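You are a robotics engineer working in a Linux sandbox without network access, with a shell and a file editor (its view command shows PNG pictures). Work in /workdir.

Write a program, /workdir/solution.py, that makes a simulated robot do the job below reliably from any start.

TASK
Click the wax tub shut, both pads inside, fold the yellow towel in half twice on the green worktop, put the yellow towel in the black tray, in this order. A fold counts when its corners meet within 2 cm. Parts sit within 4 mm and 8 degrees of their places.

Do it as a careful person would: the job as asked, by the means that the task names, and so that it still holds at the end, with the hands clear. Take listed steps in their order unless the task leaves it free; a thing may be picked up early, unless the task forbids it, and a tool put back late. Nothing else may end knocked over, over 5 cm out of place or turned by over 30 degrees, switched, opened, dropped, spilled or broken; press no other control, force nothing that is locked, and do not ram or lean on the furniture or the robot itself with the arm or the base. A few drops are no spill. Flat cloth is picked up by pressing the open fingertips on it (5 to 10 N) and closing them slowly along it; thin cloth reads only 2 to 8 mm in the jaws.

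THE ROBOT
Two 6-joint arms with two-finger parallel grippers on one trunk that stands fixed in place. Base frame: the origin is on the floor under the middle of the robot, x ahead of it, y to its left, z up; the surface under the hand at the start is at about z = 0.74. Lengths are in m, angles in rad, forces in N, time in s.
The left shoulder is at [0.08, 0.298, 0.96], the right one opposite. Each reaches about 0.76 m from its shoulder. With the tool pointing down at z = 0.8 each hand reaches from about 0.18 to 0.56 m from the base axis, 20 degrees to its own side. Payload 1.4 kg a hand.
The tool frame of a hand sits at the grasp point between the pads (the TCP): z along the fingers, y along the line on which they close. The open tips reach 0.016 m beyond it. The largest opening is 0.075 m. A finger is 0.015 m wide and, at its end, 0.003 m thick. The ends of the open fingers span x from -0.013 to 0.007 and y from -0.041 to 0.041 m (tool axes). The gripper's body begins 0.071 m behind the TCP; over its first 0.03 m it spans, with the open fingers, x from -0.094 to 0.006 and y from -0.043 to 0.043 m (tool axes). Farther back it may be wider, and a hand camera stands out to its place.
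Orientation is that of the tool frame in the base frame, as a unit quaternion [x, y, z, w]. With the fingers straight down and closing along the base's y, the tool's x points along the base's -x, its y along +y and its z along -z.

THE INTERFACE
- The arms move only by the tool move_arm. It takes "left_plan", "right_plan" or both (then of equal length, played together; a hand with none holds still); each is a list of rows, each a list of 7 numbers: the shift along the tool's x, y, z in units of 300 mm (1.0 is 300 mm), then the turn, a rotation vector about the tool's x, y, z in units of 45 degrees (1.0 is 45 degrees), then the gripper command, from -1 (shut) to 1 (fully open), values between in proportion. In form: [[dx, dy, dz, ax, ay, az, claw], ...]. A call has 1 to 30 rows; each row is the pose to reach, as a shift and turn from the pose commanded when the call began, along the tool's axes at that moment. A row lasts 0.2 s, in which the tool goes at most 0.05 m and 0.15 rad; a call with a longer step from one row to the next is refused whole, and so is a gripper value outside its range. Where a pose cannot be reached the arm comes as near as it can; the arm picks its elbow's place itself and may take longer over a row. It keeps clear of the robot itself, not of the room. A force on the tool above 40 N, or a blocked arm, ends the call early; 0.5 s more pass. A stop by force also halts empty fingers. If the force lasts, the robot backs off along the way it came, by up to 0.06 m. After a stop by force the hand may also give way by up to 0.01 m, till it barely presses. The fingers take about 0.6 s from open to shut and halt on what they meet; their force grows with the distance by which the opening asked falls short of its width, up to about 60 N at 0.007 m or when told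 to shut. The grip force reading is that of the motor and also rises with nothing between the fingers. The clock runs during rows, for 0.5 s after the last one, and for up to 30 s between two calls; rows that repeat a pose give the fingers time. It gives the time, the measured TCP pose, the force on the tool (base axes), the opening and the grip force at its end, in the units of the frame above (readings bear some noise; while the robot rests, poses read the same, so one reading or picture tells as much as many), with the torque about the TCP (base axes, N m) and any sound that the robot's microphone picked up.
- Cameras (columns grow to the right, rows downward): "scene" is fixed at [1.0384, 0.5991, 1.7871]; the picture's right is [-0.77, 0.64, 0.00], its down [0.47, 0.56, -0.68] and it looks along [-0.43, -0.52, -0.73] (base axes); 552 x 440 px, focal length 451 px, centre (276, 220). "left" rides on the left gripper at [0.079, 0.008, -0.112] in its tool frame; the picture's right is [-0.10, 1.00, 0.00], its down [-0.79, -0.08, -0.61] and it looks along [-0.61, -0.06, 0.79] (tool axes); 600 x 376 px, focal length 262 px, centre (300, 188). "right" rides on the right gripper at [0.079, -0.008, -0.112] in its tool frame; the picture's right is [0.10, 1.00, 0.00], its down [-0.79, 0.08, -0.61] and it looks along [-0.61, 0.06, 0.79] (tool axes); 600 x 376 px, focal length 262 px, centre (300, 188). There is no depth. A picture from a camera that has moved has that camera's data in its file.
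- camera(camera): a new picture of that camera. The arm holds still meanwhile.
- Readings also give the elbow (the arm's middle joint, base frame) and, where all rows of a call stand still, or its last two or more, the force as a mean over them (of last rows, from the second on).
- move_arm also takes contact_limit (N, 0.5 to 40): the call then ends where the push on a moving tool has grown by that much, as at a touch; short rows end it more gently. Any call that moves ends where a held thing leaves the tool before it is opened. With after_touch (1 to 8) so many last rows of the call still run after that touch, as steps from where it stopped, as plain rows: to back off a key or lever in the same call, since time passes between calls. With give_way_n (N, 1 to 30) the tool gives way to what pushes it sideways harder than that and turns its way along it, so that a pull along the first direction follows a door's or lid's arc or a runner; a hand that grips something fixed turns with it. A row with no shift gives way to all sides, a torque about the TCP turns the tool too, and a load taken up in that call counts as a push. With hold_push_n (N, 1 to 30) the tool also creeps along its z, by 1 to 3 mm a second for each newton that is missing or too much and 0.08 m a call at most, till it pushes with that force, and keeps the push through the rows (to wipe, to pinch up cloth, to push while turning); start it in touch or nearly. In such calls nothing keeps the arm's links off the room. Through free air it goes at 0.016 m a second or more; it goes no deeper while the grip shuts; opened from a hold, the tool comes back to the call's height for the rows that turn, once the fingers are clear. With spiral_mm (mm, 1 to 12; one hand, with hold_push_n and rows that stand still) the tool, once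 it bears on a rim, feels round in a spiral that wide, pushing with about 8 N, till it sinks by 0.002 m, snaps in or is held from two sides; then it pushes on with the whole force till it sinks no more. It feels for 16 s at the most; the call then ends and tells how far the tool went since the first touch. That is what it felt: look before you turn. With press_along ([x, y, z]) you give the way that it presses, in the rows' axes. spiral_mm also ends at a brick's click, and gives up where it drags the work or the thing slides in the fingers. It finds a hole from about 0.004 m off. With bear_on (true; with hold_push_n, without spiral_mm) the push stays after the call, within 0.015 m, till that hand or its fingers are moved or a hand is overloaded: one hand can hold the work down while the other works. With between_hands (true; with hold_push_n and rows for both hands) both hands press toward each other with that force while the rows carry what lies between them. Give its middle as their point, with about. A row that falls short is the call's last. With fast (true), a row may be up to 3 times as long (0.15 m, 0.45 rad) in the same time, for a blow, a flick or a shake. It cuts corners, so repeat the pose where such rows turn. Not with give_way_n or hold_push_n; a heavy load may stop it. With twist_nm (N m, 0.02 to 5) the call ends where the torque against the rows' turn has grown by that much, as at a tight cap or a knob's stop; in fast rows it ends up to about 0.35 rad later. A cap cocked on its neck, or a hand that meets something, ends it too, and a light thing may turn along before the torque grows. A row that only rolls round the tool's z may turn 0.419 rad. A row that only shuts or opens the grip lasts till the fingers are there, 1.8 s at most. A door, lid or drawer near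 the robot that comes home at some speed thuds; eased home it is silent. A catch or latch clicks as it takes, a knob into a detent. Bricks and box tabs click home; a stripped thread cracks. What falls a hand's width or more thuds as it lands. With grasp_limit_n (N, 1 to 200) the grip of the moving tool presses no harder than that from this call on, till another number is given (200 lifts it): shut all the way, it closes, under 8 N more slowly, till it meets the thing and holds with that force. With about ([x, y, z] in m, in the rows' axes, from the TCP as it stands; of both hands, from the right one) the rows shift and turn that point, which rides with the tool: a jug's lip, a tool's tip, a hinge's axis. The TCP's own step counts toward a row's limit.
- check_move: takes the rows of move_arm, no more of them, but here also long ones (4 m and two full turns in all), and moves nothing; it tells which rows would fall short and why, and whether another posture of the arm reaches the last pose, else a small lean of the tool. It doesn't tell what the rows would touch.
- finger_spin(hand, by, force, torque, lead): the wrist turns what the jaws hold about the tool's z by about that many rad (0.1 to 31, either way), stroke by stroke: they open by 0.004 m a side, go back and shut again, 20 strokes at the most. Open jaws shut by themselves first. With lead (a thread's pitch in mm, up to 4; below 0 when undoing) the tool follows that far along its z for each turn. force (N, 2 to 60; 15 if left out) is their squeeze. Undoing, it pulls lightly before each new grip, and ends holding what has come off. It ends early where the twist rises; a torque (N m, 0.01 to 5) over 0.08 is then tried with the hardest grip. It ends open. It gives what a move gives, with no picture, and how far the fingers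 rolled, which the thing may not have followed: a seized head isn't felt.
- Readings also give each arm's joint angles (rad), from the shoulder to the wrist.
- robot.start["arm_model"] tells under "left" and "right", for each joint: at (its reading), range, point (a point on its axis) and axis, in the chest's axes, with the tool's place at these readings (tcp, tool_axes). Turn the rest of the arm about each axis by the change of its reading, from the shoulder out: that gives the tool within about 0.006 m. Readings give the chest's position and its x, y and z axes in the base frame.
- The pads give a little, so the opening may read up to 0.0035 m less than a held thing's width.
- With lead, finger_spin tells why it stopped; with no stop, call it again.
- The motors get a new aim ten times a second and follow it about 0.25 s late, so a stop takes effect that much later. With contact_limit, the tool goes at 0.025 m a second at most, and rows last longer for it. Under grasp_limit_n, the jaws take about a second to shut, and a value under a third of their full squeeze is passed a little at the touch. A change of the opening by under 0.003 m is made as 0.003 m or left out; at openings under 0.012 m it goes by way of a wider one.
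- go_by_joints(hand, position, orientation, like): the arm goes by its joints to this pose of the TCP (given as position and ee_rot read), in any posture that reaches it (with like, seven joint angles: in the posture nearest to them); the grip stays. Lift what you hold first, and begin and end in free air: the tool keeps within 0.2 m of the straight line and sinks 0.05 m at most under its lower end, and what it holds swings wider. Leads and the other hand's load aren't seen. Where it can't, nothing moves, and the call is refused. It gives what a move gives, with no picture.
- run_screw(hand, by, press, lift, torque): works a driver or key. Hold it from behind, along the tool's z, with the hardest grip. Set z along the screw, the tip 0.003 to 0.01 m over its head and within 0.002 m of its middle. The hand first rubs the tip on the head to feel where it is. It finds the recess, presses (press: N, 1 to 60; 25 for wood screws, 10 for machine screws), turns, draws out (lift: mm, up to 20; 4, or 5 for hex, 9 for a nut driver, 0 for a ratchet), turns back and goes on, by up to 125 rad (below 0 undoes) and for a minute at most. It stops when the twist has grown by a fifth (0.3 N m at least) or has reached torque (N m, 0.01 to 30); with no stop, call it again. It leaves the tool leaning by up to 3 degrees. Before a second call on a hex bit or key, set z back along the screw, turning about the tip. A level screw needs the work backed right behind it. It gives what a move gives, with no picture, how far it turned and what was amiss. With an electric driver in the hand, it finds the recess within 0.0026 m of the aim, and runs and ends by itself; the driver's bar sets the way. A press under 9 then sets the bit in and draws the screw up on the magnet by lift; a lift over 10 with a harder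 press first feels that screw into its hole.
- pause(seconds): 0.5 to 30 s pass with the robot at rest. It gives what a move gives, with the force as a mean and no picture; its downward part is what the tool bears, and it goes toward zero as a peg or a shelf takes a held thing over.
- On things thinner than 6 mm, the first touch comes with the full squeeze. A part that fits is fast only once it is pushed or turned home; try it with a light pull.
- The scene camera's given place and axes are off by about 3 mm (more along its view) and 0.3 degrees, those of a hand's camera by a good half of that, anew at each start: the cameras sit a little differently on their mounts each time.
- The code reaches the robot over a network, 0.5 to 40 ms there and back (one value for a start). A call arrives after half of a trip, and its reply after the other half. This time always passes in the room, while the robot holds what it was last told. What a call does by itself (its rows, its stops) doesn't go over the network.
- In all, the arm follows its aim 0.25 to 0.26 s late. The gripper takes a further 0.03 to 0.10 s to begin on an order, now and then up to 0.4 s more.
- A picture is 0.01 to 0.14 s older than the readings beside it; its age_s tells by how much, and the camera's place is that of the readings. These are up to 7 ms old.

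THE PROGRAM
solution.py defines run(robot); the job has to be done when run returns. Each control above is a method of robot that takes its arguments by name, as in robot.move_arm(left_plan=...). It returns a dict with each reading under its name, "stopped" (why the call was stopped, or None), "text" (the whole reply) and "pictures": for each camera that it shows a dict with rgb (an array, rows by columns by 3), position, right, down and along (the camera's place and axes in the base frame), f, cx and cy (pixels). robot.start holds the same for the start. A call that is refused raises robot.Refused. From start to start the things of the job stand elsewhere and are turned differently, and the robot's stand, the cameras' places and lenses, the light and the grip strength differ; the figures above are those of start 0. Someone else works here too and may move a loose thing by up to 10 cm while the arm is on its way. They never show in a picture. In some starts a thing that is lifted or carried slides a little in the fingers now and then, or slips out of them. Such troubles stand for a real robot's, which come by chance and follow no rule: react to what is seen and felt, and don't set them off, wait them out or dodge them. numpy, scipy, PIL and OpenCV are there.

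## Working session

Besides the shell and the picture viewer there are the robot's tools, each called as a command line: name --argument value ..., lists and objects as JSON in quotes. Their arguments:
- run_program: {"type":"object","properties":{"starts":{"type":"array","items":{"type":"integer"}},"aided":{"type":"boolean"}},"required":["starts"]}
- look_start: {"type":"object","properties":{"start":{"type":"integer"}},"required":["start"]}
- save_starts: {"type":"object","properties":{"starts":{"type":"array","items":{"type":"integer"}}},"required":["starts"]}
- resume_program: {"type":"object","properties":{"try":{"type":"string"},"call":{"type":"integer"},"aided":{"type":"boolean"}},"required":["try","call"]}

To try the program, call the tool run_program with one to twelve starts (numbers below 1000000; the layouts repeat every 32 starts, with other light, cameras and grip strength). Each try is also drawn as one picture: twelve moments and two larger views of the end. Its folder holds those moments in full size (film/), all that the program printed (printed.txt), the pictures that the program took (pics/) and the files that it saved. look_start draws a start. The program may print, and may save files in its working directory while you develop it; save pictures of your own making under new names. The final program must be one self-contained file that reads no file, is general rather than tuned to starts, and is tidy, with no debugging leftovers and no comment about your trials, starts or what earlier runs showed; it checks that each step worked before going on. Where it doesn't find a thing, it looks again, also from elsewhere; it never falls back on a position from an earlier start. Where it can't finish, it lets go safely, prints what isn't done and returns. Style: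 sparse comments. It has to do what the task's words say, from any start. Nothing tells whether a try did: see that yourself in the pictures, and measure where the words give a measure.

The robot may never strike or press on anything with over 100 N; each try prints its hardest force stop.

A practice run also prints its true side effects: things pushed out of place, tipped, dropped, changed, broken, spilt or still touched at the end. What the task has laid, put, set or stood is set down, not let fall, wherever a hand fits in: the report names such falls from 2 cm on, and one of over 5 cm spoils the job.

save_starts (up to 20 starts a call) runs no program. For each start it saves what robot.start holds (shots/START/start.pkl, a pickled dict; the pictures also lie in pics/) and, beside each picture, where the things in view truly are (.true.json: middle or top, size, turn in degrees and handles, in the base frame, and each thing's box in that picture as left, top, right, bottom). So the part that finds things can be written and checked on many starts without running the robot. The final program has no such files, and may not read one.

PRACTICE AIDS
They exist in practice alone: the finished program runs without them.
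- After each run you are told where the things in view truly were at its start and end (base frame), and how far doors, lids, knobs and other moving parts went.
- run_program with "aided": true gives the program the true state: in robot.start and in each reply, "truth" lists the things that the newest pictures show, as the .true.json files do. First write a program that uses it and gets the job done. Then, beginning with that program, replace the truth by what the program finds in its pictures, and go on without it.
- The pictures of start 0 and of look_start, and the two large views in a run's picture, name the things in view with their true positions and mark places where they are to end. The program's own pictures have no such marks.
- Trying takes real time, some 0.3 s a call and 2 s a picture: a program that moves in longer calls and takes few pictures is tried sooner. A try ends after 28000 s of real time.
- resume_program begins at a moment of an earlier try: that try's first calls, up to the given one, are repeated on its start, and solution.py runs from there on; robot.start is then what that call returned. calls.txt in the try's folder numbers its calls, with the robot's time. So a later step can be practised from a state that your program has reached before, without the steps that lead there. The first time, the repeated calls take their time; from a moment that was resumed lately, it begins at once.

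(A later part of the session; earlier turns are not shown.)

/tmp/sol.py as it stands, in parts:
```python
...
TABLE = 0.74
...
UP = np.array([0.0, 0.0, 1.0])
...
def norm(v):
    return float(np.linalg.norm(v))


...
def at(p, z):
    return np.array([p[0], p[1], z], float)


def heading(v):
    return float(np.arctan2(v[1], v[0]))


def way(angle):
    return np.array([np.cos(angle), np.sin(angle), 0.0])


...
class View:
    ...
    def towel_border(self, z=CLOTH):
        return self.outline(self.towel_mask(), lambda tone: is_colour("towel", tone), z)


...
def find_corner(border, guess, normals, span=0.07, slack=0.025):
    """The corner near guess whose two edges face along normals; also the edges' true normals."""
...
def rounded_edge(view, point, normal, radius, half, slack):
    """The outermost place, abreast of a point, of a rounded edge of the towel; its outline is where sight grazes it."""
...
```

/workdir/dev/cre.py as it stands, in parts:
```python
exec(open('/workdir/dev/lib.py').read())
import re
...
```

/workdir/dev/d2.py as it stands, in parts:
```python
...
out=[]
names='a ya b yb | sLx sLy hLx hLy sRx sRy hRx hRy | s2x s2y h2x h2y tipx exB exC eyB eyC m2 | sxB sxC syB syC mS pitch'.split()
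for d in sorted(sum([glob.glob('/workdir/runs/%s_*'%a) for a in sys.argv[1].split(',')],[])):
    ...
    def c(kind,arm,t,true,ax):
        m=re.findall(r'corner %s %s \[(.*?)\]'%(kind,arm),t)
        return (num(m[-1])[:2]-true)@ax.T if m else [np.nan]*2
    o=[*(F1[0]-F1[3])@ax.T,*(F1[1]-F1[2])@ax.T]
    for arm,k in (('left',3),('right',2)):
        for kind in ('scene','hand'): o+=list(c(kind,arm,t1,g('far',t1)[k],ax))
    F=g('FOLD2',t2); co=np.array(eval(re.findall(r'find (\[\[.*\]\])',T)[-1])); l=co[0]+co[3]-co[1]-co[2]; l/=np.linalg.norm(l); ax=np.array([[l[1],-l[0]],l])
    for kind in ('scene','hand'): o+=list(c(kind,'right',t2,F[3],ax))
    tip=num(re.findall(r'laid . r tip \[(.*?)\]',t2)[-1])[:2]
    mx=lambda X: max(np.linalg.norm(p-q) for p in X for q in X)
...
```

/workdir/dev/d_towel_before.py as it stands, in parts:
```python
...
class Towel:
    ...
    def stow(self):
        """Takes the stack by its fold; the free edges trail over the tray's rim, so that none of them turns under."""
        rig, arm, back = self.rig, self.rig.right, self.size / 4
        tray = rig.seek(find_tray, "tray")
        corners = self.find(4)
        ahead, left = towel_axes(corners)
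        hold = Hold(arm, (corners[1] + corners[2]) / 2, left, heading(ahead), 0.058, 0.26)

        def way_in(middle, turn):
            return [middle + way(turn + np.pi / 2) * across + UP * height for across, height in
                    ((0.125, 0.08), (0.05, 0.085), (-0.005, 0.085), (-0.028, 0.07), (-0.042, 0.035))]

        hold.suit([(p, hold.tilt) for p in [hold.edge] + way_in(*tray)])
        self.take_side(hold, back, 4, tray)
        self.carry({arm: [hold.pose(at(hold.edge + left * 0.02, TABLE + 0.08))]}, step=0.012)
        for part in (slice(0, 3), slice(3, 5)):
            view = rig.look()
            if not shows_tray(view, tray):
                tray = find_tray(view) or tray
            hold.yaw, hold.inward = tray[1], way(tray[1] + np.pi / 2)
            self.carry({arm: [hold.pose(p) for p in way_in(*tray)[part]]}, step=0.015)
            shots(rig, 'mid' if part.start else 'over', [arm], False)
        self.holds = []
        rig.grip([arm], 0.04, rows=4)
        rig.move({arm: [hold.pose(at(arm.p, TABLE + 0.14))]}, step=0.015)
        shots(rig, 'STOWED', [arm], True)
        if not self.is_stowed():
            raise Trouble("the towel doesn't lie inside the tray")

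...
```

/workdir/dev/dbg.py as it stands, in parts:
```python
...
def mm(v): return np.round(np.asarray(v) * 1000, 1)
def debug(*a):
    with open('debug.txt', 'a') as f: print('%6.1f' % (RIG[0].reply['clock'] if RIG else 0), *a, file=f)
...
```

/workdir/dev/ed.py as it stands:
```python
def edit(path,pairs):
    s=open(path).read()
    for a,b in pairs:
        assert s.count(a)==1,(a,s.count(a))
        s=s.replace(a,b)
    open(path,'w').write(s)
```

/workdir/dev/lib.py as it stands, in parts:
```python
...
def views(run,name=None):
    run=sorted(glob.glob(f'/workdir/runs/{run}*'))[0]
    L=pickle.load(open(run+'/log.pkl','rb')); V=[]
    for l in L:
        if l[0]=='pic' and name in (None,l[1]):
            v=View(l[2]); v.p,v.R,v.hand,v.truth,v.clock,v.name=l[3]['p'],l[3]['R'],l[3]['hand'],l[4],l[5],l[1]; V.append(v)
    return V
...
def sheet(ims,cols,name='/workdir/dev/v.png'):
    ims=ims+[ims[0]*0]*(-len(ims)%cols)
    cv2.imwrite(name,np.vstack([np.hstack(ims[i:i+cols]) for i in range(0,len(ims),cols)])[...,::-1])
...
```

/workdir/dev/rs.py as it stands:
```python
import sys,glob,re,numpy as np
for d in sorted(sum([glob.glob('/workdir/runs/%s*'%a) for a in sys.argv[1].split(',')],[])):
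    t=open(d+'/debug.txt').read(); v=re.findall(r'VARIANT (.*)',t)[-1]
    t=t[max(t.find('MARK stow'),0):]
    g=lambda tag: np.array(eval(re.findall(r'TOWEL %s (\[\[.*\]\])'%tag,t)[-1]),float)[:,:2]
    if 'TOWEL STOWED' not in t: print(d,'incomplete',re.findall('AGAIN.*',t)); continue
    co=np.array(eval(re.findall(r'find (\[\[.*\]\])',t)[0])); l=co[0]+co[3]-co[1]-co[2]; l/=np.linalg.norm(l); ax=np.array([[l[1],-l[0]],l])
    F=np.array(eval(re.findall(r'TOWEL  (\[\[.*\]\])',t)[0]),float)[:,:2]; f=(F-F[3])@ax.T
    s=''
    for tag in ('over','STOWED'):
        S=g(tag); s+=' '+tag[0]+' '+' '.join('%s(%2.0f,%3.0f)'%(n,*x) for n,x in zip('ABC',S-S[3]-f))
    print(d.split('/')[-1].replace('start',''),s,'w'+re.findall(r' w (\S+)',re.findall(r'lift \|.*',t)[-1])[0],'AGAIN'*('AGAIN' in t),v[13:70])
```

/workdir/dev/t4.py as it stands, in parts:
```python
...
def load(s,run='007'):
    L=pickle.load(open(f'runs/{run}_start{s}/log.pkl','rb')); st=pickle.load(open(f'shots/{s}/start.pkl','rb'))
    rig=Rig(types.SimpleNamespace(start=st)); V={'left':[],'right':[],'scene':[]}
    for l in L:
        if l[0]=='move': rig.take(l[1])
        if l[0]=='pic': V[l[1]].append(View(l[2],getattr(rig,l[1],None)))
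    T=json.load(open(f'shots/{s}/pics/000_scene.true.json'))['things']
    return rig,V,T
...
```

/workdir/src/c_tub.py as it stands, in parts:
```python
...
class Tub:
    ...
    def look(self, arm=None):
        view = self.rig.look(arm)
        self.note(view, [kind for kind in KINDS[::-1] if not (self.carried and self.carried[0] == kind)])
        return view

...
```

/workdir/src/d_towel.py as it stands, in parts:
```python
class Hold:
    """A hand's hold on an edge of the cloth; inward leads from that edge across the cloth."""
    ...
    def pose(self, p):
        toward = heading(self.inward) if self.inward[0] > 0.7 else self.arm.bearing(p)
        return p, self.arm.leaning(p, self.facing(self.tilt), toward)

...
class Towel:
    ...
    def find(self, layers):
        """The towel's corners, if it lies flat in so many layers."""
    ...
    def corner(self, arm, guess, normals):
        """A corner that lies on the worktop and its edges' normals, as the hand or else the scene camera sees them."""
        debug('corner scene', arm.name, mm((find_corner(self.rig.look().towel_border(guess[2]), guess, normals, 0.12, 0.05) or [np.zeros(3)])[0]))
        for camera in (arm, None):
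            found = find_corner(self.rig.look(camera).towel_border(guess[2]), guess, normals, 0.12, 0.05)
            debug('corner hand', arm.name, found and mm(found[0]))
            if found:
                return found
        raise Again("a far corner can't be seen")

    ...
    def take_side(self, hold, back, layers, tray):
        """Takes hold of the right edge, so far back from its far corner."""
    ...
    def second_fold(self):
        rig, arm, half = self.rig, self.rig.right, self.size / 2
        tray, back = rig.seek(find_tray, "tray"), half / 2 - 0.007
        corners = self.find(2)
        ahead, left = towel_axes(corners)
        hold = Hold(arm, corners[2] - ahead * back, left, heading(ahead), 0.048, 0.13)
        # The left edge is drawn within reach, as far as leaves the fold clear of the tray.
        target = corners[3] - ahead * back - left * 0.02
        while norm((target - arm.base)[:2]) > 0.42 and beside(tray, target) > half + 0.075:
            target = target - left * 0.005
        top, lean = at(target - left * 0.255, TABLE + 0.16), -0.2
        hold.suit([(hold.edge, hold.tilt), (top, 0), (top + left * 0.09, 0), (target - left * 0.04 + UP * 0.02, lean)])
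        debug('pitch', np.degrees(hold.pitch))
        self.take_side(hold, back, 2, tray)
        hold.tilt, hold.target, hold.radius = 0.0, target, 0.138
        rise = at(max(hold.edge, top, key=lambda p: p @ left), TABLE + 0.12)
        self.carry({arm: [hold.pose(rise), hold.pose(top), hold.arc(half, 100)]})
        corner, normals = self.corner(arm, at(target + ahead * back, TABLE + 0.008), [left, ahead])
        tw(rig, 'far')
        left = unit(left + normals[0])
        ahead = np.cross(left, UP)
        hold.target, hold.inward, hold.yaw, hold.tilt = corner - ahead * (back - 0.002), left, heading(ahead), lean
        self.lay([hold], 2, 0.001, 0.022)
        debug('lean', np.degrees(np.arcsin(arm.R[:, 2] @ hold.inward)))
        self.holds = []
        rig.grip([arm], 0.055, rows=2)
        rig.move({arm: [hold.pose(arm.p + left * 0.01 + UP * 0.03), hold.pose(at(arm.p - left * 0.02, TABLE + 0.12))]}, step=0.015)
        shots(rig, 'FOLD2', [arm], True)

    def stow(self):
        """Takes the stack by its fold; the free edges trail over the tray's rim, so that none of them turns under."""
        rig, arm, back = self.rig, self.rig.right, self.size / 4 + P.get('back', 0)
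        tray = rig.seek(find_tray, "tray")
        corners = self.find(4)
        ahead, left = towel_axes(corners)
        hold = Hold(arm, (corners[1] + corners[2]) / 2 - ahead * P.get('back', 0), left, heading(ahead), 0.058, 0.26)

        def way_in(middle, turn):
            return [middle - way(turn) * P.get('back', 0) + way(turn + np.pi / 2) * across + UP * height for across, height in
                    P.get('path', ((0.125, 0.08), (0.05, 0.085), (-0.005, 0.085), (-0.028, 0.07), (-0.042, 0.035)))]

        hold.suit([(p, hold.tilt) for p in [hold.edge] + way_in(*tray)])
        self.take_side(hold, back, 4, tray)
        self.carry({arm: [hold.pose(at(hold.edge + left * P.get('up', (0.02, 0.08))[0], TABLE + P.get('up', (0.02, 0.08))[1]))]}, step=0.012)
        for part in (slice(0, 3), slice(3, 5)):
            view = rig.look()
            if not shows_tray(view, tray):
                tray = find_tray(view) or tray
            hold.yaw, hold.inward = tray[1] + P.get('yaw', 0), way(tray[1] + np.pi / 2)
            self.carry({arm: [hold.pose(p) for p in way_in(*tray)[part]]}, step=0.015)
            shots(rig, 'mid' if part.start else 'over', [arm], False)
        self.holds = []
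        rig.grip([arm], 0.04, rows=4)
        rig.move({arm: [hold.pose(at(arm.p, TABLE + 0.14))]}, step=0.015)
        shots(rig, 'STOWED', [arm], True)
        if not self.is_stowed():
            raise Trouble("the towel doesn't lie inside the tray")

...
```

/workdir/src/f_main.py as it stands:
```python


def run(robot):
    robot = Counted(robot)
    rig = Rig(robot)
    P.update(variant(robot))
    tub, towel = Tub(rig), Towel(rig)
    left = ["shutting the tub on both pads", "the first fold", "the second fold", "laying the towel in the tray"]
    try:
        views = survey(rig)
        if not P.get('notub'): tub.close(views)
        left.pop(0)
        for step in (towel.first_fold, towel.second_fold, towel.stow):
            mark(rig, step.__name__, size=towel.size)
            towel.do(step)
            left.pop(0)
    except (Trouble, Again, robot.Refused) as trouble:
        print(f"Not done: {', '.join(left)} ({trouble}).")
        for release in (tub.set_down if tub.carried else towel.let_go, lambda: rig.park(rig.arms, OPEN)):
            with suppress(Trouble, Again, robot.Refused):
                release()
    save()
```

```bash
cd /workdir && cat > dev/ey.py <<'EOF'
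import sys,glob,re
import numpy as np
np.set_printoptions(precision=1,suppress=True,linewidth=200)
num=lambda s: np.array(s.split(),float)
out=[]
for d in sorted(sum([glob.glob('/workdir/runs/%s_*'%a) for a in sys.argv[1].split(',')],[])):
    T=open(d+'/debug.txt').read()
    if 'MARK stow' not in T or 'find [' not in T[T.find('MARK stow'):]: continue
    t1=T[T.find('MARK first'):T.find('MARK second')]; t2=T[T.find('MARK second'):T.find('MARK stow')]
    g=lambda tag,t: np.array(eval(re.findall(r'TOWEL %s (\[\[.*\]\])'%tag,t)[-1]),float)[:,:2]
    F1=g('',t2); l=F1[3]-F1[2]; l/=np.linalg.norm(l); ax1=np.array([[l[1],-l[0]],l])
    F=g('FOLD2',t2); co=np.array(eval(re.findall(r'find (\[\[.*\]\])',T[T.find('MARK stow'):])[0])); l=co[0]+co[3]-co[1]-co[2]; l/=np.linalg.norm(l); ax=np.array([[l[1],-l[0]],l])
    tip=num(re.findall(r'laid . r tip \[(.*?)\]',t2)[-1]); shut=num(re.findall(r'shut . r tip \[(.*?)\]',t2)[-1])
    ov=re.findall(r'overhang right \[(\S+), \S+\] radius (\S+)',t2)
    if not ov or ov[-1][0]=='None': continue
    e=(F-F[3])@ax.T; b=(F1[1]-F1[2])@ax1.T; a=(F1[0]-F1[3])@ax1.T
    o=dict(eyB=e[1,1],eyC=e[2,1],ey=(e[1,1]+e[2,1])/2,ex=(e[1,0]+e[2,0])/2,ov=float(ov[-1][0]),R=float(ov[-1][1]),n=len(ov),ty=(tip[:2]-F[3])@ax[1],tz=tip[2]-760,b=b[0],yb=b[1],ya=a[1],
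      gy=(shut[:2]-F1[2])@ax1[1],w=float(re.findall(r' w (\S+)',re.findall(r'lift \|.*',t2)[-1])[0]),pitch=float((re.findall(r'pitch (\S+)',t2) or [0])[-1]),sp=e[1,1]-e[2,1],sx=e[1,0]-e[2,0],ov1=float(ov[0][0]) if ov[0][0]!='None' else 10)
    out.append(list(o.values())); names=list(o)
out=np.array(out); print(dict(zip(names,zip(out.mean(0).round(1).tolist(),out.std(0).round(1).tolist()))))
def reg(y,cols):
    X=np.c_[out[:,[names.index(c) for c in cols]],np.ones(len(out))]; Y=out[:,names.index(y)]
    b=np.linalg.lstsq(X,Y,rcond=None)[0]; print(y,dict(zip(cols+['1'],b.round(2).tolist())),'std',Y.std().round(1),'res',(Y-X@b).std().round(1),len(Y))
reg('ey',['ex']); reg('ey',['ex','ov']); reg('ey',['ex','ov','ty']); reg('ey',['ex','ov','ty','yb','ya']); reg('ey',['ex','ov','ty','yb','ya','gy','pitch','n','w'])
reg('sp',['yb']); reg('sp',['yb','b','ex','ov']); reg('sx',['b']); reg('ov1',['gy','w','pitch','yb'])
EOF
python3 dev/ey.py 036,038,039,046,058,059,060; python3 dev/ey.py 046,058,059,060
```

```text
{'eyB': (6.0, 5.3), 'eyC': (-5.1, 5.9), 'ey': (0.5, 5.3), 'ex': (-5.3, 7.3), 'ov': (6.9, 8.0), 'R': (135.1, 6.8), 'n': (1.4, 0.8), 'ty': (-41.3, 7.2), 'tz': (4.8, 1.6), 'b': (4.3, 5.9), 'yb': (12.2, 3.4), 'ya': (2.8, 2.7), 'gy': (28.8, 2.4), 'w': (7.1, 0.8), 'pitch': (5.9, 6.6), 'sp': (11.1, 3.7), 'sx': (2.7, 5.3), 'ov1': (10.1, 12.7)}
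ey {'ex': -0.35, '1': -1.35} std 5.3 res 4.7 79
ey {'ex': -0.38, 'ov': 0.18, '1': -2.78} std 5.3 res 4.4 79
ey {'ex': -0.33, 'ov': 0.14, 'ty': 0.24, '1': 7.83} std 5.3 res 4.1 79
ey {'ex': -0.35, 'ov': 0.16, 'ty': 0.22, 'yb': -0.17, 'ya': 0.37, '1': 7.66} std 5.3 res 4.0 79
ey {'ex': -0.3, 'ov': 0.19, 'ty': 0.23, 'yb': -0.11, 'ya': 0.33, 'gy': 0.02, 'pitch': -0.2, 'n': 1.24, 'w': 0.2, '1': 4.92} std 5.3 res 3.7 79
sp {'yb': -0.84, '1': 21.47} std 3.7 res 2.3 79
sp {'yb': -0.95, 'b': 0.04, 'ex': -0.07, 'ov': -0.06, '1': 22.62} std 3.7 res 2.2 79
sx {'b': 0.82, '1': -0.87} std 5.3 res 2.1 79
ov1 {'gy': 1.14, 'w': -1.07, 'pitch': 0.25, 'yb': -0.78, '1': -7.04} std 12.7 res 11.9 79
{'eyB': (6.5, 5.6), 'eyC': (-5.3, 6.4), 'ey': (0.6, 5.8), 'ex': (-4.4, 7.8), 'ov': (9.4, 4.9), 'R': (137.3, 5.8), 'n': (1.3, 0.5), 'ty': (-40.6, 7.1), 'tz': (4.9, 1.5), 'b': (3.2, 5.1), 'yb': (11.3, 3.0), 'ya': (2.0, 2.6), 'gy': (29.0, 2.3), 'w': (7.0, 0.8), 'pitch': (5.6, 6.6), 'sp': (11.9, 2.9), 'sx': (1.6, 4.6), 'ov1': (14.3, 11.0)}
ey {'ex': -0.36, '1': -1.02} std 5.8 res 5.1 48
ey {'ex': -0.37, 'ov': 0.3, '1': -3.93} std 5.8 res 4.9 48
ey {'ex': -0.29, 'ov': 0.23, 'ty': 0.28, '1': 8.6} std 5.8 res 4.5 48
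ey {'ex': -0.33, 'ov': 0.35, 'ty': 0.2, 'yb': -0.18, 'ya': 0.61, '1': 4.83} std 5.8 res 4.3 48
ey {'ex': -0.2, 'ov': 0.37, 'ty': 0.39, 'yb': -0.14, 'ya': 0.6, 'gy': 0.14, 'pitch': -0.27, 'n': 4.53, 'w': -0.96, '1': 10.79} std 5.8 res 3.6 48
sp {'yb': -0.79, '1': 20.84} std 2.9 res 1.8 48
sp {'yb': -0.78, 'b': -0.04, 'ex': -0.04, 'ov': -0.05, '1': 21.06} std 2.9 res 1.7 48
sx {'b': 0.79, '1': -0.93} std 4.6 res 2.2 48
ov1 {'gy': 0.81, 'w': 0.75, 'pitch': 0.32, 'yb': 0.03, '1': -16.59} std 11.0 res 10.5 48
```

```bash
cd /workdir && cp dev/d_towel_before.py src/d_towel.py && python3 - <<'EOF'
exec(open('/workdir/dev/ed.py').read())
edit('/workdir/src/d_towel.py', [
("""as the hand or else the scene camera sees them.\"\"\"
        debug('corner scene', arm.name, mm((find_corner(self.rig.look().towel_border(guess[2]), guess, normals, 0.12, 0.05) or [np.zeros(3)])[0]))
        for camera in (arm, None):
""", """as the scene camera or else the hand sees them.\"\"\"
        for camera in (None, arm):
"""),
("            debug('corner hand', arm.name, found and mm(found[0]))\n", "            debug('corner', 'hand' if camera else 'scene', arm.name, found and mm(found[0]))\n"),
("""        hold = Hold(arm, corners[2] - ahead * back, left, heading(ahead), 0.048, 0.13)
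""", """        hold = Hold(arm, corners[2] - ahead * back, left, heading(ahead), 0.048, 0.13)
        crease = rounded_edge(rig.look(), corners[1] + left * 0.05, -ahead, 0.007, 0.045, 0.025)
"""),
("""        hold.tilt, hold.target, hold.radius = 0.0, target, 0.138
""", """        if crease is not None:
            # The two layers' edges needn't be flush; the crease tells where they end on average.
            back += np.clip(half - (hold.grip - crease) @ ahead - back, -0.012, 0.012) / 2
        debug('back', mm(back))
        hold.tilt, hold.target, hold.radius = 0.0, target, 0.138
"""),
("""        hold.target, hold.inward, hold.yaw, hold.tilt = corner - ahead * (back - 0.002), left, heading(ahead), lean
""", """        far = rounded_edge(rig.look(), corner - left * 0.05, ahead, 0.003, 0.045, 0.025)
        back += 0.003 if far is None else (corner - far) @ ahead - 0.001
        debug('back', mm(back))
        hold.target, hold.inward, hold.yaw, hold.tilt = corner - ahead * back, left, heading(ahead), lean
"""),
("""        rig, arm, back = self.rig, self.rig.right, self.size / 4
""", """        rig, arm, nearer = self.rig, self.rig.right, 0.028
"""),
("(corners[1] + corners[2]) / 2, left, heading(ahead), 0.058, 0.26)", "(corners[1] + corners[2]) / 2 - ahead * nearer, left, heading(ahead), 0.058, 0.26)"),
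("""            return [middle + way(turn + np.pi / 2) * across + UP * height for across, height in
                    ((0.125, 0.08), (0.05, 0.085), (-0.005, 0.085), (-0.028, 0.07), (-0.042, 0.035))]
""", """            return [middle - way(turn) * 0.022 + way(turn + np.pi / 2) * across + UP * height for across, height in
                    ((0.125, 0.063), (0.05, 0.066), (-0.01, 0.066), (-0.033, 0.055), (-0.046, 0.035))]
"""),
("self.take_side(hold, back, 4, tray)", "self.take_side(hold, self.size / 4 + nearer, 4, tray)"),
("hold.pose(at(hold.edge + left * 0.02, TABLE + 0.08))", "hold.pose(at(hold.edge + left * 0.01, TABLE + 0.062))"),
])
s=open('/workdir/dev/d2.py').read()
s=s.replace("""    for arm,k in (('left',3),('right',2)):
        for kind in ('scene','hand'): o+=list(c(kind,arm,t1,g('far',t1)[k],ax))
""","").replace("""    for kind in ('scene','hand'): o+=list(c(kind,'right',t2,F[3],ax))
""","").replace("a ya b yb | sLx sLy hLx hLy sRx sRy hRx hRy | s2x s2y h2x h2y tipx","a ya b yb m1 tip").replace("o=[*(F1[0]-F1[3])@ax.T,*(F1[1]-F1[2])@ax.T]","o=[*(F1[0]-F1[3])@ax.T,*(F1[1]-F1[2])@ax.T,max(np.linalg.norm(F1[0]-F1[3]),np.linalg.norm(F1[1]-F1[2]))]")
open('/workdir/dev/d2.py','w').write(s)
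EOF
./mk.sh src/c_tub.py src/d_towel.py src/e_survey.py src/f_main.py
```

```text
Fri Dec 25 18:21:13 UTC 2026
```

run_program --starts '[172,175,179,166,183,186,189,190,191,192,193,194]' --aided true

```text
start 172: the program ran to its end; ended at 119 s after 103 calls; force stops 0; side effects: none; picture: runs/071_start172/film.png
truly, at the start (base frame, m): wax tub middle [0.291, 0.423, 0.772], turned 179.0 degrees; wax pad middle [0.339, 0.567, 0.748], turned 116.0 degrees; wax pad middle [0.33, 0.327, 0.748], turned -132.0 degrees; tub lid middle [0.546, 0.355, 0.747], turned 164.0 degrees; yellow towel middle [0.479, 0.054, 0.744], its own corners [[0.289, 0.209, 0.744], [0.315, -0.134, 0.743], [0.671, -0.109, 0.745], [0.641, 0.245, 0.744]], 98% lying open; green worktop top [0.552, 0.05, 0.74], turned -90.0 degrees; black tray top [0.41, -0.3, 0.744], turned -90.0 degrees; black tray middle [0.41, -0.3, 0.76], turned -90.0 degrees
truly, at the end (base frame, m): wax tub middle [0.291, 0.423, 0.772], turned 179.0 degrees; wax pad middle [0.339, 0.567, 0.748], turned 116.0 degrees; wax pad middle [0.33, 0.327, 0.748], turned -132.0 degrees; tub lid middle [0.546, 0.355, 0.747], turned 164.0 degrees; yellow towel middle [0.411, -0.292, 0.756], its own corners [[0.482, -0.192, 0.752], [0.487, -0.198, 0.758], [0.492, -0.212, 0.764], [0.488, -0.195, 0.748]], 26% lying open; green worktop top [0.552, 0.05, 0.74], turned -90.0 degrees; black tray top [0.41, -0.3, 0.744], turned -90.0 degrees; black tray middle [0.41, -0.3, 0.76], turned -90.0 degrees

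start 175: the program ran to its end; ended at 118 s after 100 calls; force stops 0; side effects: none; picture: runs/071_start175/film.png
truly, at the start (base frame, m): wax tub middle [0.274, 0.189, 0.772], turned -72.0 degrees; wax pad middle [0.563, 0.268, 0.748], turned 122.0 degrees; wax pad middle [0.241, 0.109, 0.748], turned -9.0 degrees; tub lid middle [0.316, 0.079, 0.747], turned -176.0 degrees; yellow towel middle [0.492, -0.143, 0.744], its own corners [[0.287, -0.008, 0.744], [0.347, -0.346, 0.743], [0.699, -0.286, 0.745], [0.634, 0.064, 0.744]], 98% lying open; green worktop top [0.502, -0.15, 0.74], turned -90.0 degrees; black tray top [0.36, -0.5, 0.744], turned -90.0 degrees; black tray middle [0.36, -0.5, 0.76], turned -90.0 degrees
truly, at the end (base frame, m): wax tub middle [0.274, 0.189, 0.772], turned -72.0 degrees; wax pad middle [0.563, 0.268, 0.748], turned 122.0 degrees; wax pad middle [0.241, 0.109, 0.748], turned -9.0 degrees; tub lid middle [0.316, 0.079, 0.747], turned -176.0 degrees; yellow towel middle [0.371, -0.496, 0.756], its own corners [[0.448, -0.402, 0.752], [0.45, -0.397, 0.756], [0.447, -0.409, 0.766], [0.451, -0.405, 0.747]], 26% lying open; green worktop top [0.502, -0.15, 0.74], turned -90.0 degrees; black tray top [0.36, -0.5, 0.744], turned -90.0 degrees; black tray middle [0.36, -0.5, 0.76], turned -90.0 degrees; red tray middle [0.26, 0.76, 0.753], turned -90.0 degrees

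start 179: the program ran to its end; ended at 116 s after 102 calls; force stops 0; side effects: none; picture: runs/071_start179/film.png
truly, at the start (base frame, m): wax tub middle [0.488, 0.405, 0.772], turned 141.0 degrees; wax pad middle [0.659, 0.239, 0.748], turned 0.0 degrees; wax pad middle [0.575, 0.167, 0.748], turned 83.0 degrees; tub lid middle [0.394, 0.114, 0.747], turned 21.0 degrees; yellow towel middle [0.594, -0.083, 0.744], its own corners [[0.394, 0.059, 0.744], [0.442, -0.281, 0.743], [0.796, -0.234, 0.745], [0.744, 0.118, 0.744]], 98% lying open; green worktop top [0.652, -0.1, 0.74], turned -90.0 degrees; black tray top [0.51, -0.45, 0.744], turned -90.0 degrees
truly, at the end (base frame, m): wax tub middle [0.488, 0.405, 0.772], turned 141.0 degrees; wax pad middle [0.659, 0.239, 0.748], turned 0.0 degrees; wax pad middle [0.575, 0.167, 0.748], turned 83.0 degrees; tub lid middle [0.394, 0.114, 0.747], turned 21.0 degrees; yellow towel middle [0.514, -0.452, 0.756], its own corners [[0.599, -0.363, 0.753], [0.585, -0.351, 0.755], [0.59, -0.365, 0.764], [0.598, -0.366, 0.747]], 26% lying open; green worktop top [0.652, -0.1, 0.74], turned -90.0 degrees; black tray top [0.51, -0.45, 0.744], turned -90.0 degrees; black tray middle [0.51, -0.45, 0.76], turned -90.0 degrees

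start 166: the program ran to its end; ended at 137 s after 117 calls; force stops 0; side effects: none; picture: runs/071_start166/film.png
truly, at the start (base frame, m): wax tub middle [0.393, 0.368, 0.772], turned -162.0 degrees; wax pad middle [0.691, 0.274, 0.748], turned 167.0 degrees; wax pad middle [0.41, 0.271, 0.748], turned 81.0 degrees; tub lid middle [0.443, 0.183, 0.747], turned 58.0 degrees; yellow towel middle [0.58, -0.044, 0.744], its own corners [[0.381, 0.1, 0.744], [0.426, -0.24, 0.743], [0.781, -0.196, 0.745], [0.731, 0.156, 0.744]], 98% lying open; green worktop top [0.652, -0.05, 0.74], turned -90.0 degrees; black tray top [0.51, -0.4, 0.744], turned -90.0 degrees
truly, at the end (base frame, m): wax tub middle [0.393, 0.368, 0.772], turned -162.0 degrees; wax pad middle [0.691, 0.274, 0.748], turned 167.0 degrees; wax pad middle [0.41, 0.271, 0.748], turned 81.0 degrees; tub lid middle [0.443, 0.183, 0.747], turned 58.0 degrees; yellow towel middle [0.514, -0.398, 0.756], its own corners [[0.589, -0.295, 0.753], [0.582, -0.302, 0.761], [0.591, -0.318, 0.766], [0.593, -0.296, 0.748]], 27% lying open; green worktop top [0.652, -0.05, 0.74], turned -90.0 degrees; black tray top [0.51, -0.4, 0.744], turned -90.0 degrees; black tray middle [0.51, -0.4, 0.76], turned -90.0 degrees

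start 183: the program ran to its end; ended at 126 s after 112 calls; force stops 0; side effects: none; picture: runs/071_start183/film.png
truly, at the start (base frame, m): wax tub middle [0.305, 0.269, 0.772], turned 70.0 degrees; wax pad middle [0.513, 0.287, 0.748], turned 16.0 degrees; wax pad middle [0.473, 0.436, 0.748], turned 115.0 degrees; tub lid middle [0.309, 0.426, 0.747], turned -157.0 degrees; yellow towel middle [0.521, 0.004, 0.744], its own corners [[0.313, 0.134, 0.744], [0.381, -0.202, 0.743], [0.731, -0.135, 0.745], [0.659, 0.213, 0.744]], 98% lying open; green worktop top [0.552, 0.0, 0.74], turned -90.0 degrees; black tray top [0.41, -0.35, 0.744], turned -90.0 degrees; black tray middle [0.41, -0.35, 0.76], turned -90.0 degrees
truly, at the end (base frame, m): wax tub middle [0.305, 0.269, 0.772], turned 70.0 degrees; wax pad middle [0.513, 0.287, 0.748], turned 16.0 degrees; wax pad middle [0.473, 0.436, 0.748], turned 115.0 degrees; tub lid middle [0.309, 0.426, 0.747], turned -157.0 degrees; yellow towel middle [0.416, -0.354, 0.758], its own corners [[0.493, -0.268, 0.772], [0.492, -0.265, 0.783], [0.503, -0.28, 0.777], [0.496, -0.267, 0.766]], 25% lying open; green worktop top [0.552, 0.0, 0.74], turned -90.0 degrees; black tray top [0.415, -0.397, 0.744], turned -86.0 degrees; black tray middle [0.415, -0.397, 0.76], turned -86.0 degrees

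start 186: the program ran to its end; ended at 137 s after 103 calls; force stops 0; side effects: none; picture: runs/071_start186/film.png
truly, at the start (base frame, m): wax tub middle [0.566, 0.531, 0.772], turned 18.0 degrees; wax pad middle [0.428, 0.481, 0.748], turned -167.0 degrees; wax pad middle [0.462, 0.326, 0.748], turned 41.0 degrees; tub lid middle [0.33, 0.576, 0.747], turned -132.0 degrees; yellow towel middle [0.452, 0.058, 0.744], its own corners [[0.254, 0.202, 0.744], [0.298, -0.138, 0.743], [0.652, -0.095, 0.745], [0.604, 0.258, 0.744]], 98% lying open; green worktop top [0.552, 0.05, 0.74], turned -90.0 degrees; black tray top [0.41, -0.3, 0.744], turned -90.0 degrees; black tray middle [0.41, -0.3, 0.76], turned -90.0 degrees
truly, at the end (base frame, m): wax tub middle [0.566, 0.531, 0.772], turned 18.0 degrees; wax pad middle [0.428, 0.481, 0.748], turned -167.0 degrees; wax pad middle [0.462, 0.326, 0.748], turned 41.0 degrees; tub lid middle [0.33, 0.576, 0.747], turned -132.0 degrees; yellow towel middle [0.413, -0.297, 0.756], its own corners [[0.479, -0.197, 0.752], [0.488, -0.196, 0.754], [0.49, -0.209, 0.763], [0.482, -0.2, 0.747]], 26% lying open; green worktop top [0.552, 0.05, 0.74], turned -90.0 degrees; black tray top [0.41, -0.3, 0.744], turned -90.0 degrees; black tray middle [0.41, -0.3, 0.76], turned -90.0 degrees

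start 189: the program ran to its end; ended at 111 s after 100 calls; force stops 0; side effects: none; picture: runs/071_start189/film.png
truly, at the start (base frame, m): wax tub middle [0.272, 0.275, 0.772], turned 92.0 degrees; wax pad middle [0.361, 0.343, 0.748], turned -69.0 degrees; wax pad middle [0.405, 0.44, 0.748], turned 161.0 degrees; tub lid middle [0.303, 0.457, 0.747], turned -2.0 degrees; yellow towel middle [0.467, 0.083, 0.744], its own corners [[0.27, 0.229, 0.744], [0.311, -0.111, 0.743], [0.666, -0.072, 0.745], [0.621, 0.281, 0.744]], 98% lying open; green worktop top [0.502, 0.05, 0.74], turned -90.0 degrees; black tray top [0.36, -0.3, 0.744], turned -90.0 degrees; black tray middle [0.36, -0.3, 0.76], turned -90.0 degrees
truly, at the end (base frame, m): wax tub middle [0.272, 0.275, 0.772], turned 92.0 degrees; wax pad middle [0.361, 0.343, 0.748], turned -69.0 degrees; wax pad middle [0.405, 0.44, 0.748], turned 161.0 degrees; tub lid middle [0.303, 0.457, 0.747], turned -2.0 degrees; yellow towel middle [0.371, -0.297, 0.756], its own corners [[0.448, -0.203, 0.751], [0.451, -0.201, 0.757], [0.451, -0.214, 0.764], [0.452, -0.208, 0.747]], 26% lying open; green worktop top [0.502, 0.05, 0.74], turned -90.0 degrees; black tray top [0.36, -0.3, 0.744], turned -90.0 degrees; black tray middle [0.36, -0.3, 0.76], turned -90.0 degrees

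start 190: the program ran to its end; ended at 122 s after 99 calls; force stops 0; side effects: none; picture: runs/071_start190/film.png
truly, at the start (base frame, m): wax tub middle [0.39, 0.443, 0.772], turned 144.0 degrees; wax pad middle [0.443, 0.243, 0.748], turned -154.0 degrees; wax pad middle [0.509, 0.465, 0.748], turned -168.0 degrees; tub lid middle [0.354, 0.268, 0.747], turned 89.0 degrees; yellow towel middle [0.463, 0.004, 0.744], its own corners [[0.264, 0.147, 0.744], [0.31, -0.193, 0.743], [0.664, -0.148, 0.745], [0.614, 0.204, 0.744]], 98% lying open; green worktop top [0.552, 0.0, 0.74], turned -90.0 degrees; black tray top [0.41, -0.35, 0.744], turned -90.0 degrees; black tray middle [0.41, -0.35, 0.76], turned -90.0 degrees
truly, at the end (base frame, m): wax tub middle [0.39, 0.443, 0.772], turned 144.0 degrees; wax pad middle [0.443, 0.243, 0.748], turned -154.0 degrees; wax pad middle [0.509, 0.465, 0.748], turned -168.0 degrees; tub lid middle [0.354, 0.268, 0.747], turned 89.0 degrees; yellow towel middle [0.417, -0.346, 0.756], its own corners [[0.49, -0.249, 0.752], [0.492, -0.246, 0.757], [0.492, -0.259, 0.766], [0.495, -0.254, 0.748]], 26% lying open; green worktop top [0.552, 0.0, 0.74], turned -90.0 degrees; black tray top [0.41, -0.35, 0.744], turned -90.0 degrees; black tray middle [0.41, -0.35, 0.76], turned -90.0 degrees

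start 191: the program ran to its end; ended at 118 s after 99 calls; force stops 0; side effects: none; picture: runs/071_start191/film.png
truly, at the start (base frame, m): wax tub middle [0.368, 0.225, 0.772], turned -10.0 degrees; wax pad middle [0.62, 0.329, 0.748], turned -20.0 degrees; wax pad middle [0.517, 0.229, 0.748], turned 91.0 degrees; tub lid middle [0.566, 0.424, 0.747], turned 30.0 degrees; yellow towel middle [0.558, -0.002, 0.744], its own corners [[0.361, 0.144, 0.744], [0.402, -0.197, 0.743], [0.757, -0.157, 0.745], [0.711, 0.196, 0.744]], 98% lying open; green worktop top [0.652, -0.05, 0.74], turned -90.0 degrees; black tray top [0.51, -0.4, 0.744], turned -90.0 degrees
truly, at the end (base frame, m): wax tub middle [0.368, 0.225, 0.772], turned -10.0 degrees; wax pad middle [0.62, 0.329, 0.748], turned -20.0 degrees; wax pad middle [0.517, 0.229, 0.748], turned 91.0 degrees; tub lid middle [0.566, 0.424, 0.747], turned 30.0 degrees; yellow towel middle [0.521, -0.396, 0.756], its own corners [[0.59, -0.299, 0.753], [0.59, -0.291, 0.756], [0.597, -0.307, 0.765], [0.592, -0.3, 0.747]], 26% lying open; green worktop top [0.652, -0.05, 0.74], turned -90.0 degrees; black tray top [0.51, -0.4, 0.744], turned -90.0 degrees; black tray middle [0.51, -0.4, 0.76], turned -90.0 degrees

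start 192: the program ran to its end; ended at 120 s after 103 calls; force stops 0; side effects: none; picture: runs/071_start192/film.png
truly, at the start (base frame, m): wax tub middle [0.521, 0.421, 0.772], turned -122.0 degrees; wax pad middle [0.546, 0.19, 0.748], turned -23.0 degrees; wax pad middle [0.328, 0.357, 0.748], turned 1.0 degrees; tub lid middle [0.442, 0.223, 0.747], turned 128.0 degrees; yellow towel middle [0.498, -0.047, 0.744], its own corners [[0.304, 0.104, 0.744], [0.338, -0.238, 0.743], [0.693, -0.206, 0.745], [0.656, 0.148, 0.744]], 97% lying open; green worktop top [0.602, -0.05, 0.74], turned -90.0 degrees; black tray top [0.46, -0.4, 0.744], turned -90.0 degrees
truly, at the end (base frame, m): wax tub middle [0.521, 0.421, 0.772], turned -122.0 degrees; wax pad middle [0.546, 0.19, 0.748], turned -23.0 degrees; wax pad middle [0.328, 0.357, 0.748], turned 1.0 degrees; tub lid middle [0.442, 0.223, 0.747], turned 128.0 degrees; yellow towel middle [0.465, -0.401, 0.756], its own corners [[0.546, -0.31, 0.752], [0.545, -0.305, 0.757], [0.539, -0.318, 0.766], [0.547, -0.313, 0.747]], 26% lying open; green worktop top [0.602, -0.05, 0.74], turned -90.0 degrees; black tray top [0.46, -0.4, 0.744], turned -90.0 degrees; black tray middle [0.46, -0.4, 0.76], turned -90.0 degrees

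start 193: the program ran to its end; ended at 115 s after 100 calls; force stops 0; side effects: none; picture: runs/071_start193/film.png
truly, at the start (base frame, m): wax tub middle [0.474, 0.49, 0.772], turned -164.0 degrees; wax pad middle [0.36, 0.364, 0.748], turned -97.0 degrees; wax pad middle [0.516, 0.244, 0.748], turned 112.0 degrees; tub lid middle [0.497, 0.383, 0.747], turned -170.0 degrees; yellow towel middle [0.548, 0.026, 0.744], its own corners [[0.344, 0.162, 0.744], [0.402, -0.176, 0.743], [0.754, -0.119, 0.745], [0.692, 0.231, 0.744]], 98% lying open; green worktop top [0.652, 0.0, 0.74], turned -90.0 degrees; black tray top [0.51, -0.35, 0.744], turned -90.0 degrees
truly, at the end (base frame, m): wax tub middle [0.474, 0.49, 0.772], turned -164.0 degrees; wax pad middle [0.36, 0.364, 0.748], turned -97.0 degrees; wax pad middle [0.516, 0.244, 0.748], turned 112.0 degrees; tub lid middle [0.497, 0.383, 0.747], turned -170.0 degrees; yellow towel middle [0.516, -0.347, 0.756], its own corners [[0.583, -0.247, 0.752], [0.588, -0.244, 0.757], [0.588, -0.259, 0.765], [0.586, -0.248, 0.747]], 26% lying open; green worktop top [0.652, 0.0, 0.74], turned -90.0 degrees; black tray top [0.51, -0.35, 0.744], turned -90.0 degrees; black tray middle [0.51, -0.35, 0.76], turned -90.0 degrees

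start 194: the program ran to its end; ended at 111 s after 98 calls; force stops 0; side effects: none; picture: runs/071_start194/film.png
truly, at the start (base frame, m): wax tub middle [0.426, 0.425, 0.772], turned 135.0 degrees; wax pad middle [0.539, 0.415, 0.748], turned 43.0 degrees; wax pad middle [0.638, 0.208, 0.748], turned -52.0 degrees; tub lid middle [0.418, 0.275, 0.747], turned 55.0 degrees; yellow towel middle [0.516, -0.048, 0.744], its own corners [[0.322, 0.102, 0.744], [0.357, -0.24, 0.743], [0.712, -0.206, 0.745], [0.673, 0.147, 0.744]], 98% lying open; green worktop top [0.602, -0.05, 0.74], turned -90.0 degrees; black tray top [0.46, -0.4, 0.744], turned -90.0 degrees
truly, at the end (base frame, m): wax tub middle [0.426, 0.425, 0.772], turned 135.0 degrees; wax pad middle [0.539, 0.415, 0.748], turned 43.0 degrees; wax pad middle [0.638, 0.208, 0.748], turned -52.0 degrees; tub lid middle [0.418, 0.275, 0.747], turned 55.0 degrees; yellow towel middle [0.465, -0.399, 0.756], its own corners [[0.542, -0.306, 0.752], [0.544, -0.302, 0.758], [0.548, -0.318, 0.764], [0.544, -0.308, 0.747]], 26% lying open; green worktop top [0.602, -0.05, 0.74], turned -90.0 degrees; black tray top [0.46, -0.4, 0.744], turned -90.0 degrees; black tray middle [0.46, -0.4, 0.76], turned -90.0 degrees
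```

```bash
cd /workdir && python3 dev/d2.py 071 2>/dev/null; python3 dev/rs.py 071; grep -h AGAIN runs/071*/debug.txt
```

```text
 166  -3   1  -6  12  14 -95 -11  -4   7  -8  16 -11  -2  -6 -22  23   4 15 AGAIN
 172  -7   2   4  11  11 -89  -5  -7  -3 -10  13  -1   4  -3 -17  22  20 23 12 
 175  -2   0  11  15  19 -85  -3 -15   7  -1  15  -1  -4   8  -4  12   0 15 
 179   0   0  -3   5   6 -85 -10  -8  14   1  17 -13  -8  15   1  20   4 35 13 
 183  -5  -1  -6  11  12 -90 -10  -0   3 -16  21  -4   7   2 -13  19   8 33 13 
 186  -1   5   6  12  14 -81   4  -0   2  -9  14   6   8   4  -9  16  20 14 
 189  -3   4  10  13  16 -80   1 -11   9   0  15  -1  -1   7  -6  13  20 21 
 190  -6   5  10  14  17 -83  -4 -10   5  -7  13  -3  -3   8  -5  13  12 14 
 191  -2   1   3  11  11 -87  -4  -4   9  -7  15  -2   5   9  -7  17   8 3 
 192  -1   0  18  16  24 -86  -4 -19   7   1  19  -2  -8   8  -5  14   0 16 
 193  -3  -0  17  15  23 -86  -4 -14   6  -5  15   2   2   4 -11  15  12 15 
 194  -4   2   1   9   9 -85  -2  -1   4  -9  13   0   4   6 -10  16   0 11 
       a  ya   b  yb  m1 tip exB exC eyB eyC  m2 sxB sxC syB syC  mS pitch
      -3   2   5  12  15 -86  -4  -8   6  -6  16  -2   0   5  -9  17   9
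     2.0 2.1 7.7 2.9 5.1 4.0 4.2 5.9 3.9 5.1 2.5 4.9 5.2 5.4 5.9 3.4 7.5
071_166  o A(-2,  1) B(-0,-12) C( 2,-14) S A(-2,  1) B(-0,-13) C( 2,-14) w9.6 AGAIN 
071_172  o A( 2, -0) B( 4, -0) C(10, -8) S A( 2, -0) B( 4, -0) C(11, -7) w9.7  
071_175  o A(-2,  2) B( 1,  1) C(11, -3) S A(-1,  2) B( 2,  1) C(11, -3) w13.7  
071_179  o A(-0,  3) B(-2,  3) C(-0,  3) S A(-0,  2) B(-3,  1) C(-0, -0) w12.9  
071_183  o A( 1,  3) B( 4,  0) C( 8,  6) S A( 2,  1) B( 6, -1) C( 7,  3) w11.2  
071_186  o A(-2, -2) B( 2,  1) C( 7, -0) S A(-1, -2) B( 2,  2) C( 8, -0) w13.3  
071_189  o A(-1, -0) B(-1, -2) C(10, -7) S A(-1, -0) B(-2, -2) C(10, -6) w12.7  
071_190  o A(-1,  1) B( 1,  3) C( 6,  3) S A(-1,  0) B( 1,  3) C( 7,  2) w13.7  
071_191  o A(-0, -0) B( 2,  0) C( 8, -0) S A(-0, -0) B( 2,  0) C( 9, -0) w13.2  
071_192  o A(-1,  2) B( 2,  0) C(12, -4) S A(-0,  2) B( 2,  1) C(11, -6) w14.0  
071_193  o A(-0, -1) B( 7, -2) C(16, -6) S A(-0, -1) B( 6, -2) C(16, -6) w12.5  
071_194  o A(-0, -0) B( 2,  2) C( 5,  1) S A(-0, -1) B( 2,  2) C( 5, -1) w13.6  
 100.3 AGAIN the jaws hold too few layers
```

```bash
cd /workdir && grep -A40 "MARK stow" runs/071_start183/debug.txt | cut -c1-170; python3 - <<'EOF'
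import pickle
L=pickle.load(open('/workdir/runs/071_start183/log.pkl','rb'))
for l in L:
    if l[0]=='pic' and l[5]>85 and l[1]=='scene': print(round(l[5],1),[(t['centre'],t.get('turn')) for t in l[4] if t['name']=='black tray'][-1:],end='; ')
EOF
python3 dev/tags.py 071_start192,071_start193,071_start166,071_start183 "lift:right,laid:right,FOLD1:right" 400 3 >/dev/null; python3 - <<'EOF'
exec(open('/workdir/dev/lib.py').read())
import re
ims=[]
for run in ('071_start192','071_start193','071_start166','071_start183'):
    t=open(glob.glob('/workdir/runs/%s'%run)[0]+'/debug.txt').read(); t=t[t.find('MARK first'):t.find('MARK second')]; V=views(run,'right')
    for tag in ('lift','laid','FOLD1'):
        tt=float(re.findall(r'^ *(\S+) %s \|'%tag,t,re.M)[-1]); v=min(V,key=lambda v:abs(v.clock-tt))
        im=cv2.resize(v.rgb.astype(np.uint8)[:300,60:540],(400,250)); cv2.putText(im,run[-3:]+' '+tag,(3,14),0,.5,(255,0,255)); ims.append(im)
sheet(ims,3)
EOF
```

```text
  94.3 MARK stow 83
  97.3 find [[343.7, 2.2], [383.5, -165.2], [576.4, -115.8], [518.4, 70.9]] [-6.7 20.3 16.8  9. ]
  97.3    TOWEL  [[508, 54, 749], [502, 57, 752], [516, 41, 764], [512, 57, 743]] 0.773 0.26
  97.3 room 72.8
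 100.6 approach right [ 453. -148.  756.] [ 447.6 -150.1  756. ]
 102.0 approach right [ 447.6 -150.1  756. ] [ 449.  -150.5  756. ]
 106.9 pressed | r tip [ 439.1 -126.7  744.3] F [-0.3 -0.1 10.4] w 63.8 g 0
 111.7 shut | r tip [ 434.7 -118.1  745.5] F [ 1.1 -1.2  4.8] w 11.8 g 44
 113.0 lift | r tip [ 431.5 -118.3  773.4] F [-0.7  0.4 -2.6] w 11.2 g 41
 113.0    TOWEL lift [[509, 36, 749], [504, 40, 752], [517, 23, 763], [514, 39, 743]] 0.809 0.22
 118.9 over | r tip [ 382.1 -359.3  800.8] F [-3.7  2.2 -0.1] w 11.2 g 41
 118.9    TOWEL over [[487, -232, 767], [485, -230, 773], [499, -243, 797], [491, -233, 751]] 0.84 0.2
 120.6 mid | r tip [ 383.6 -396.5  771.6] F [-2.5  1.8  0.7] w 11.2 g 41
 120.6    TOWEL mid [[493, -269, 772], [492, -265, 783], [503, -280, 778], [496, -267, 767]] 0.809 0.21
 124.7 STOWED | r tip [ 383.6 -396.1  874.9] F [-0.6  0.1 -2.4] w 39.8 g 0
 124.7    TOWEL STOWED [[493, -268, 772], [492, -265, 783], [503, -280, 777], [496, -267, 766]] 0.786 0.25
 126.2 stowed [[-88.8, -46.1], [104.6, 125.4]]Traceback (most recent call last):
  File "<stdin>", line 4, in <module>
KeyError: 'centre'
```

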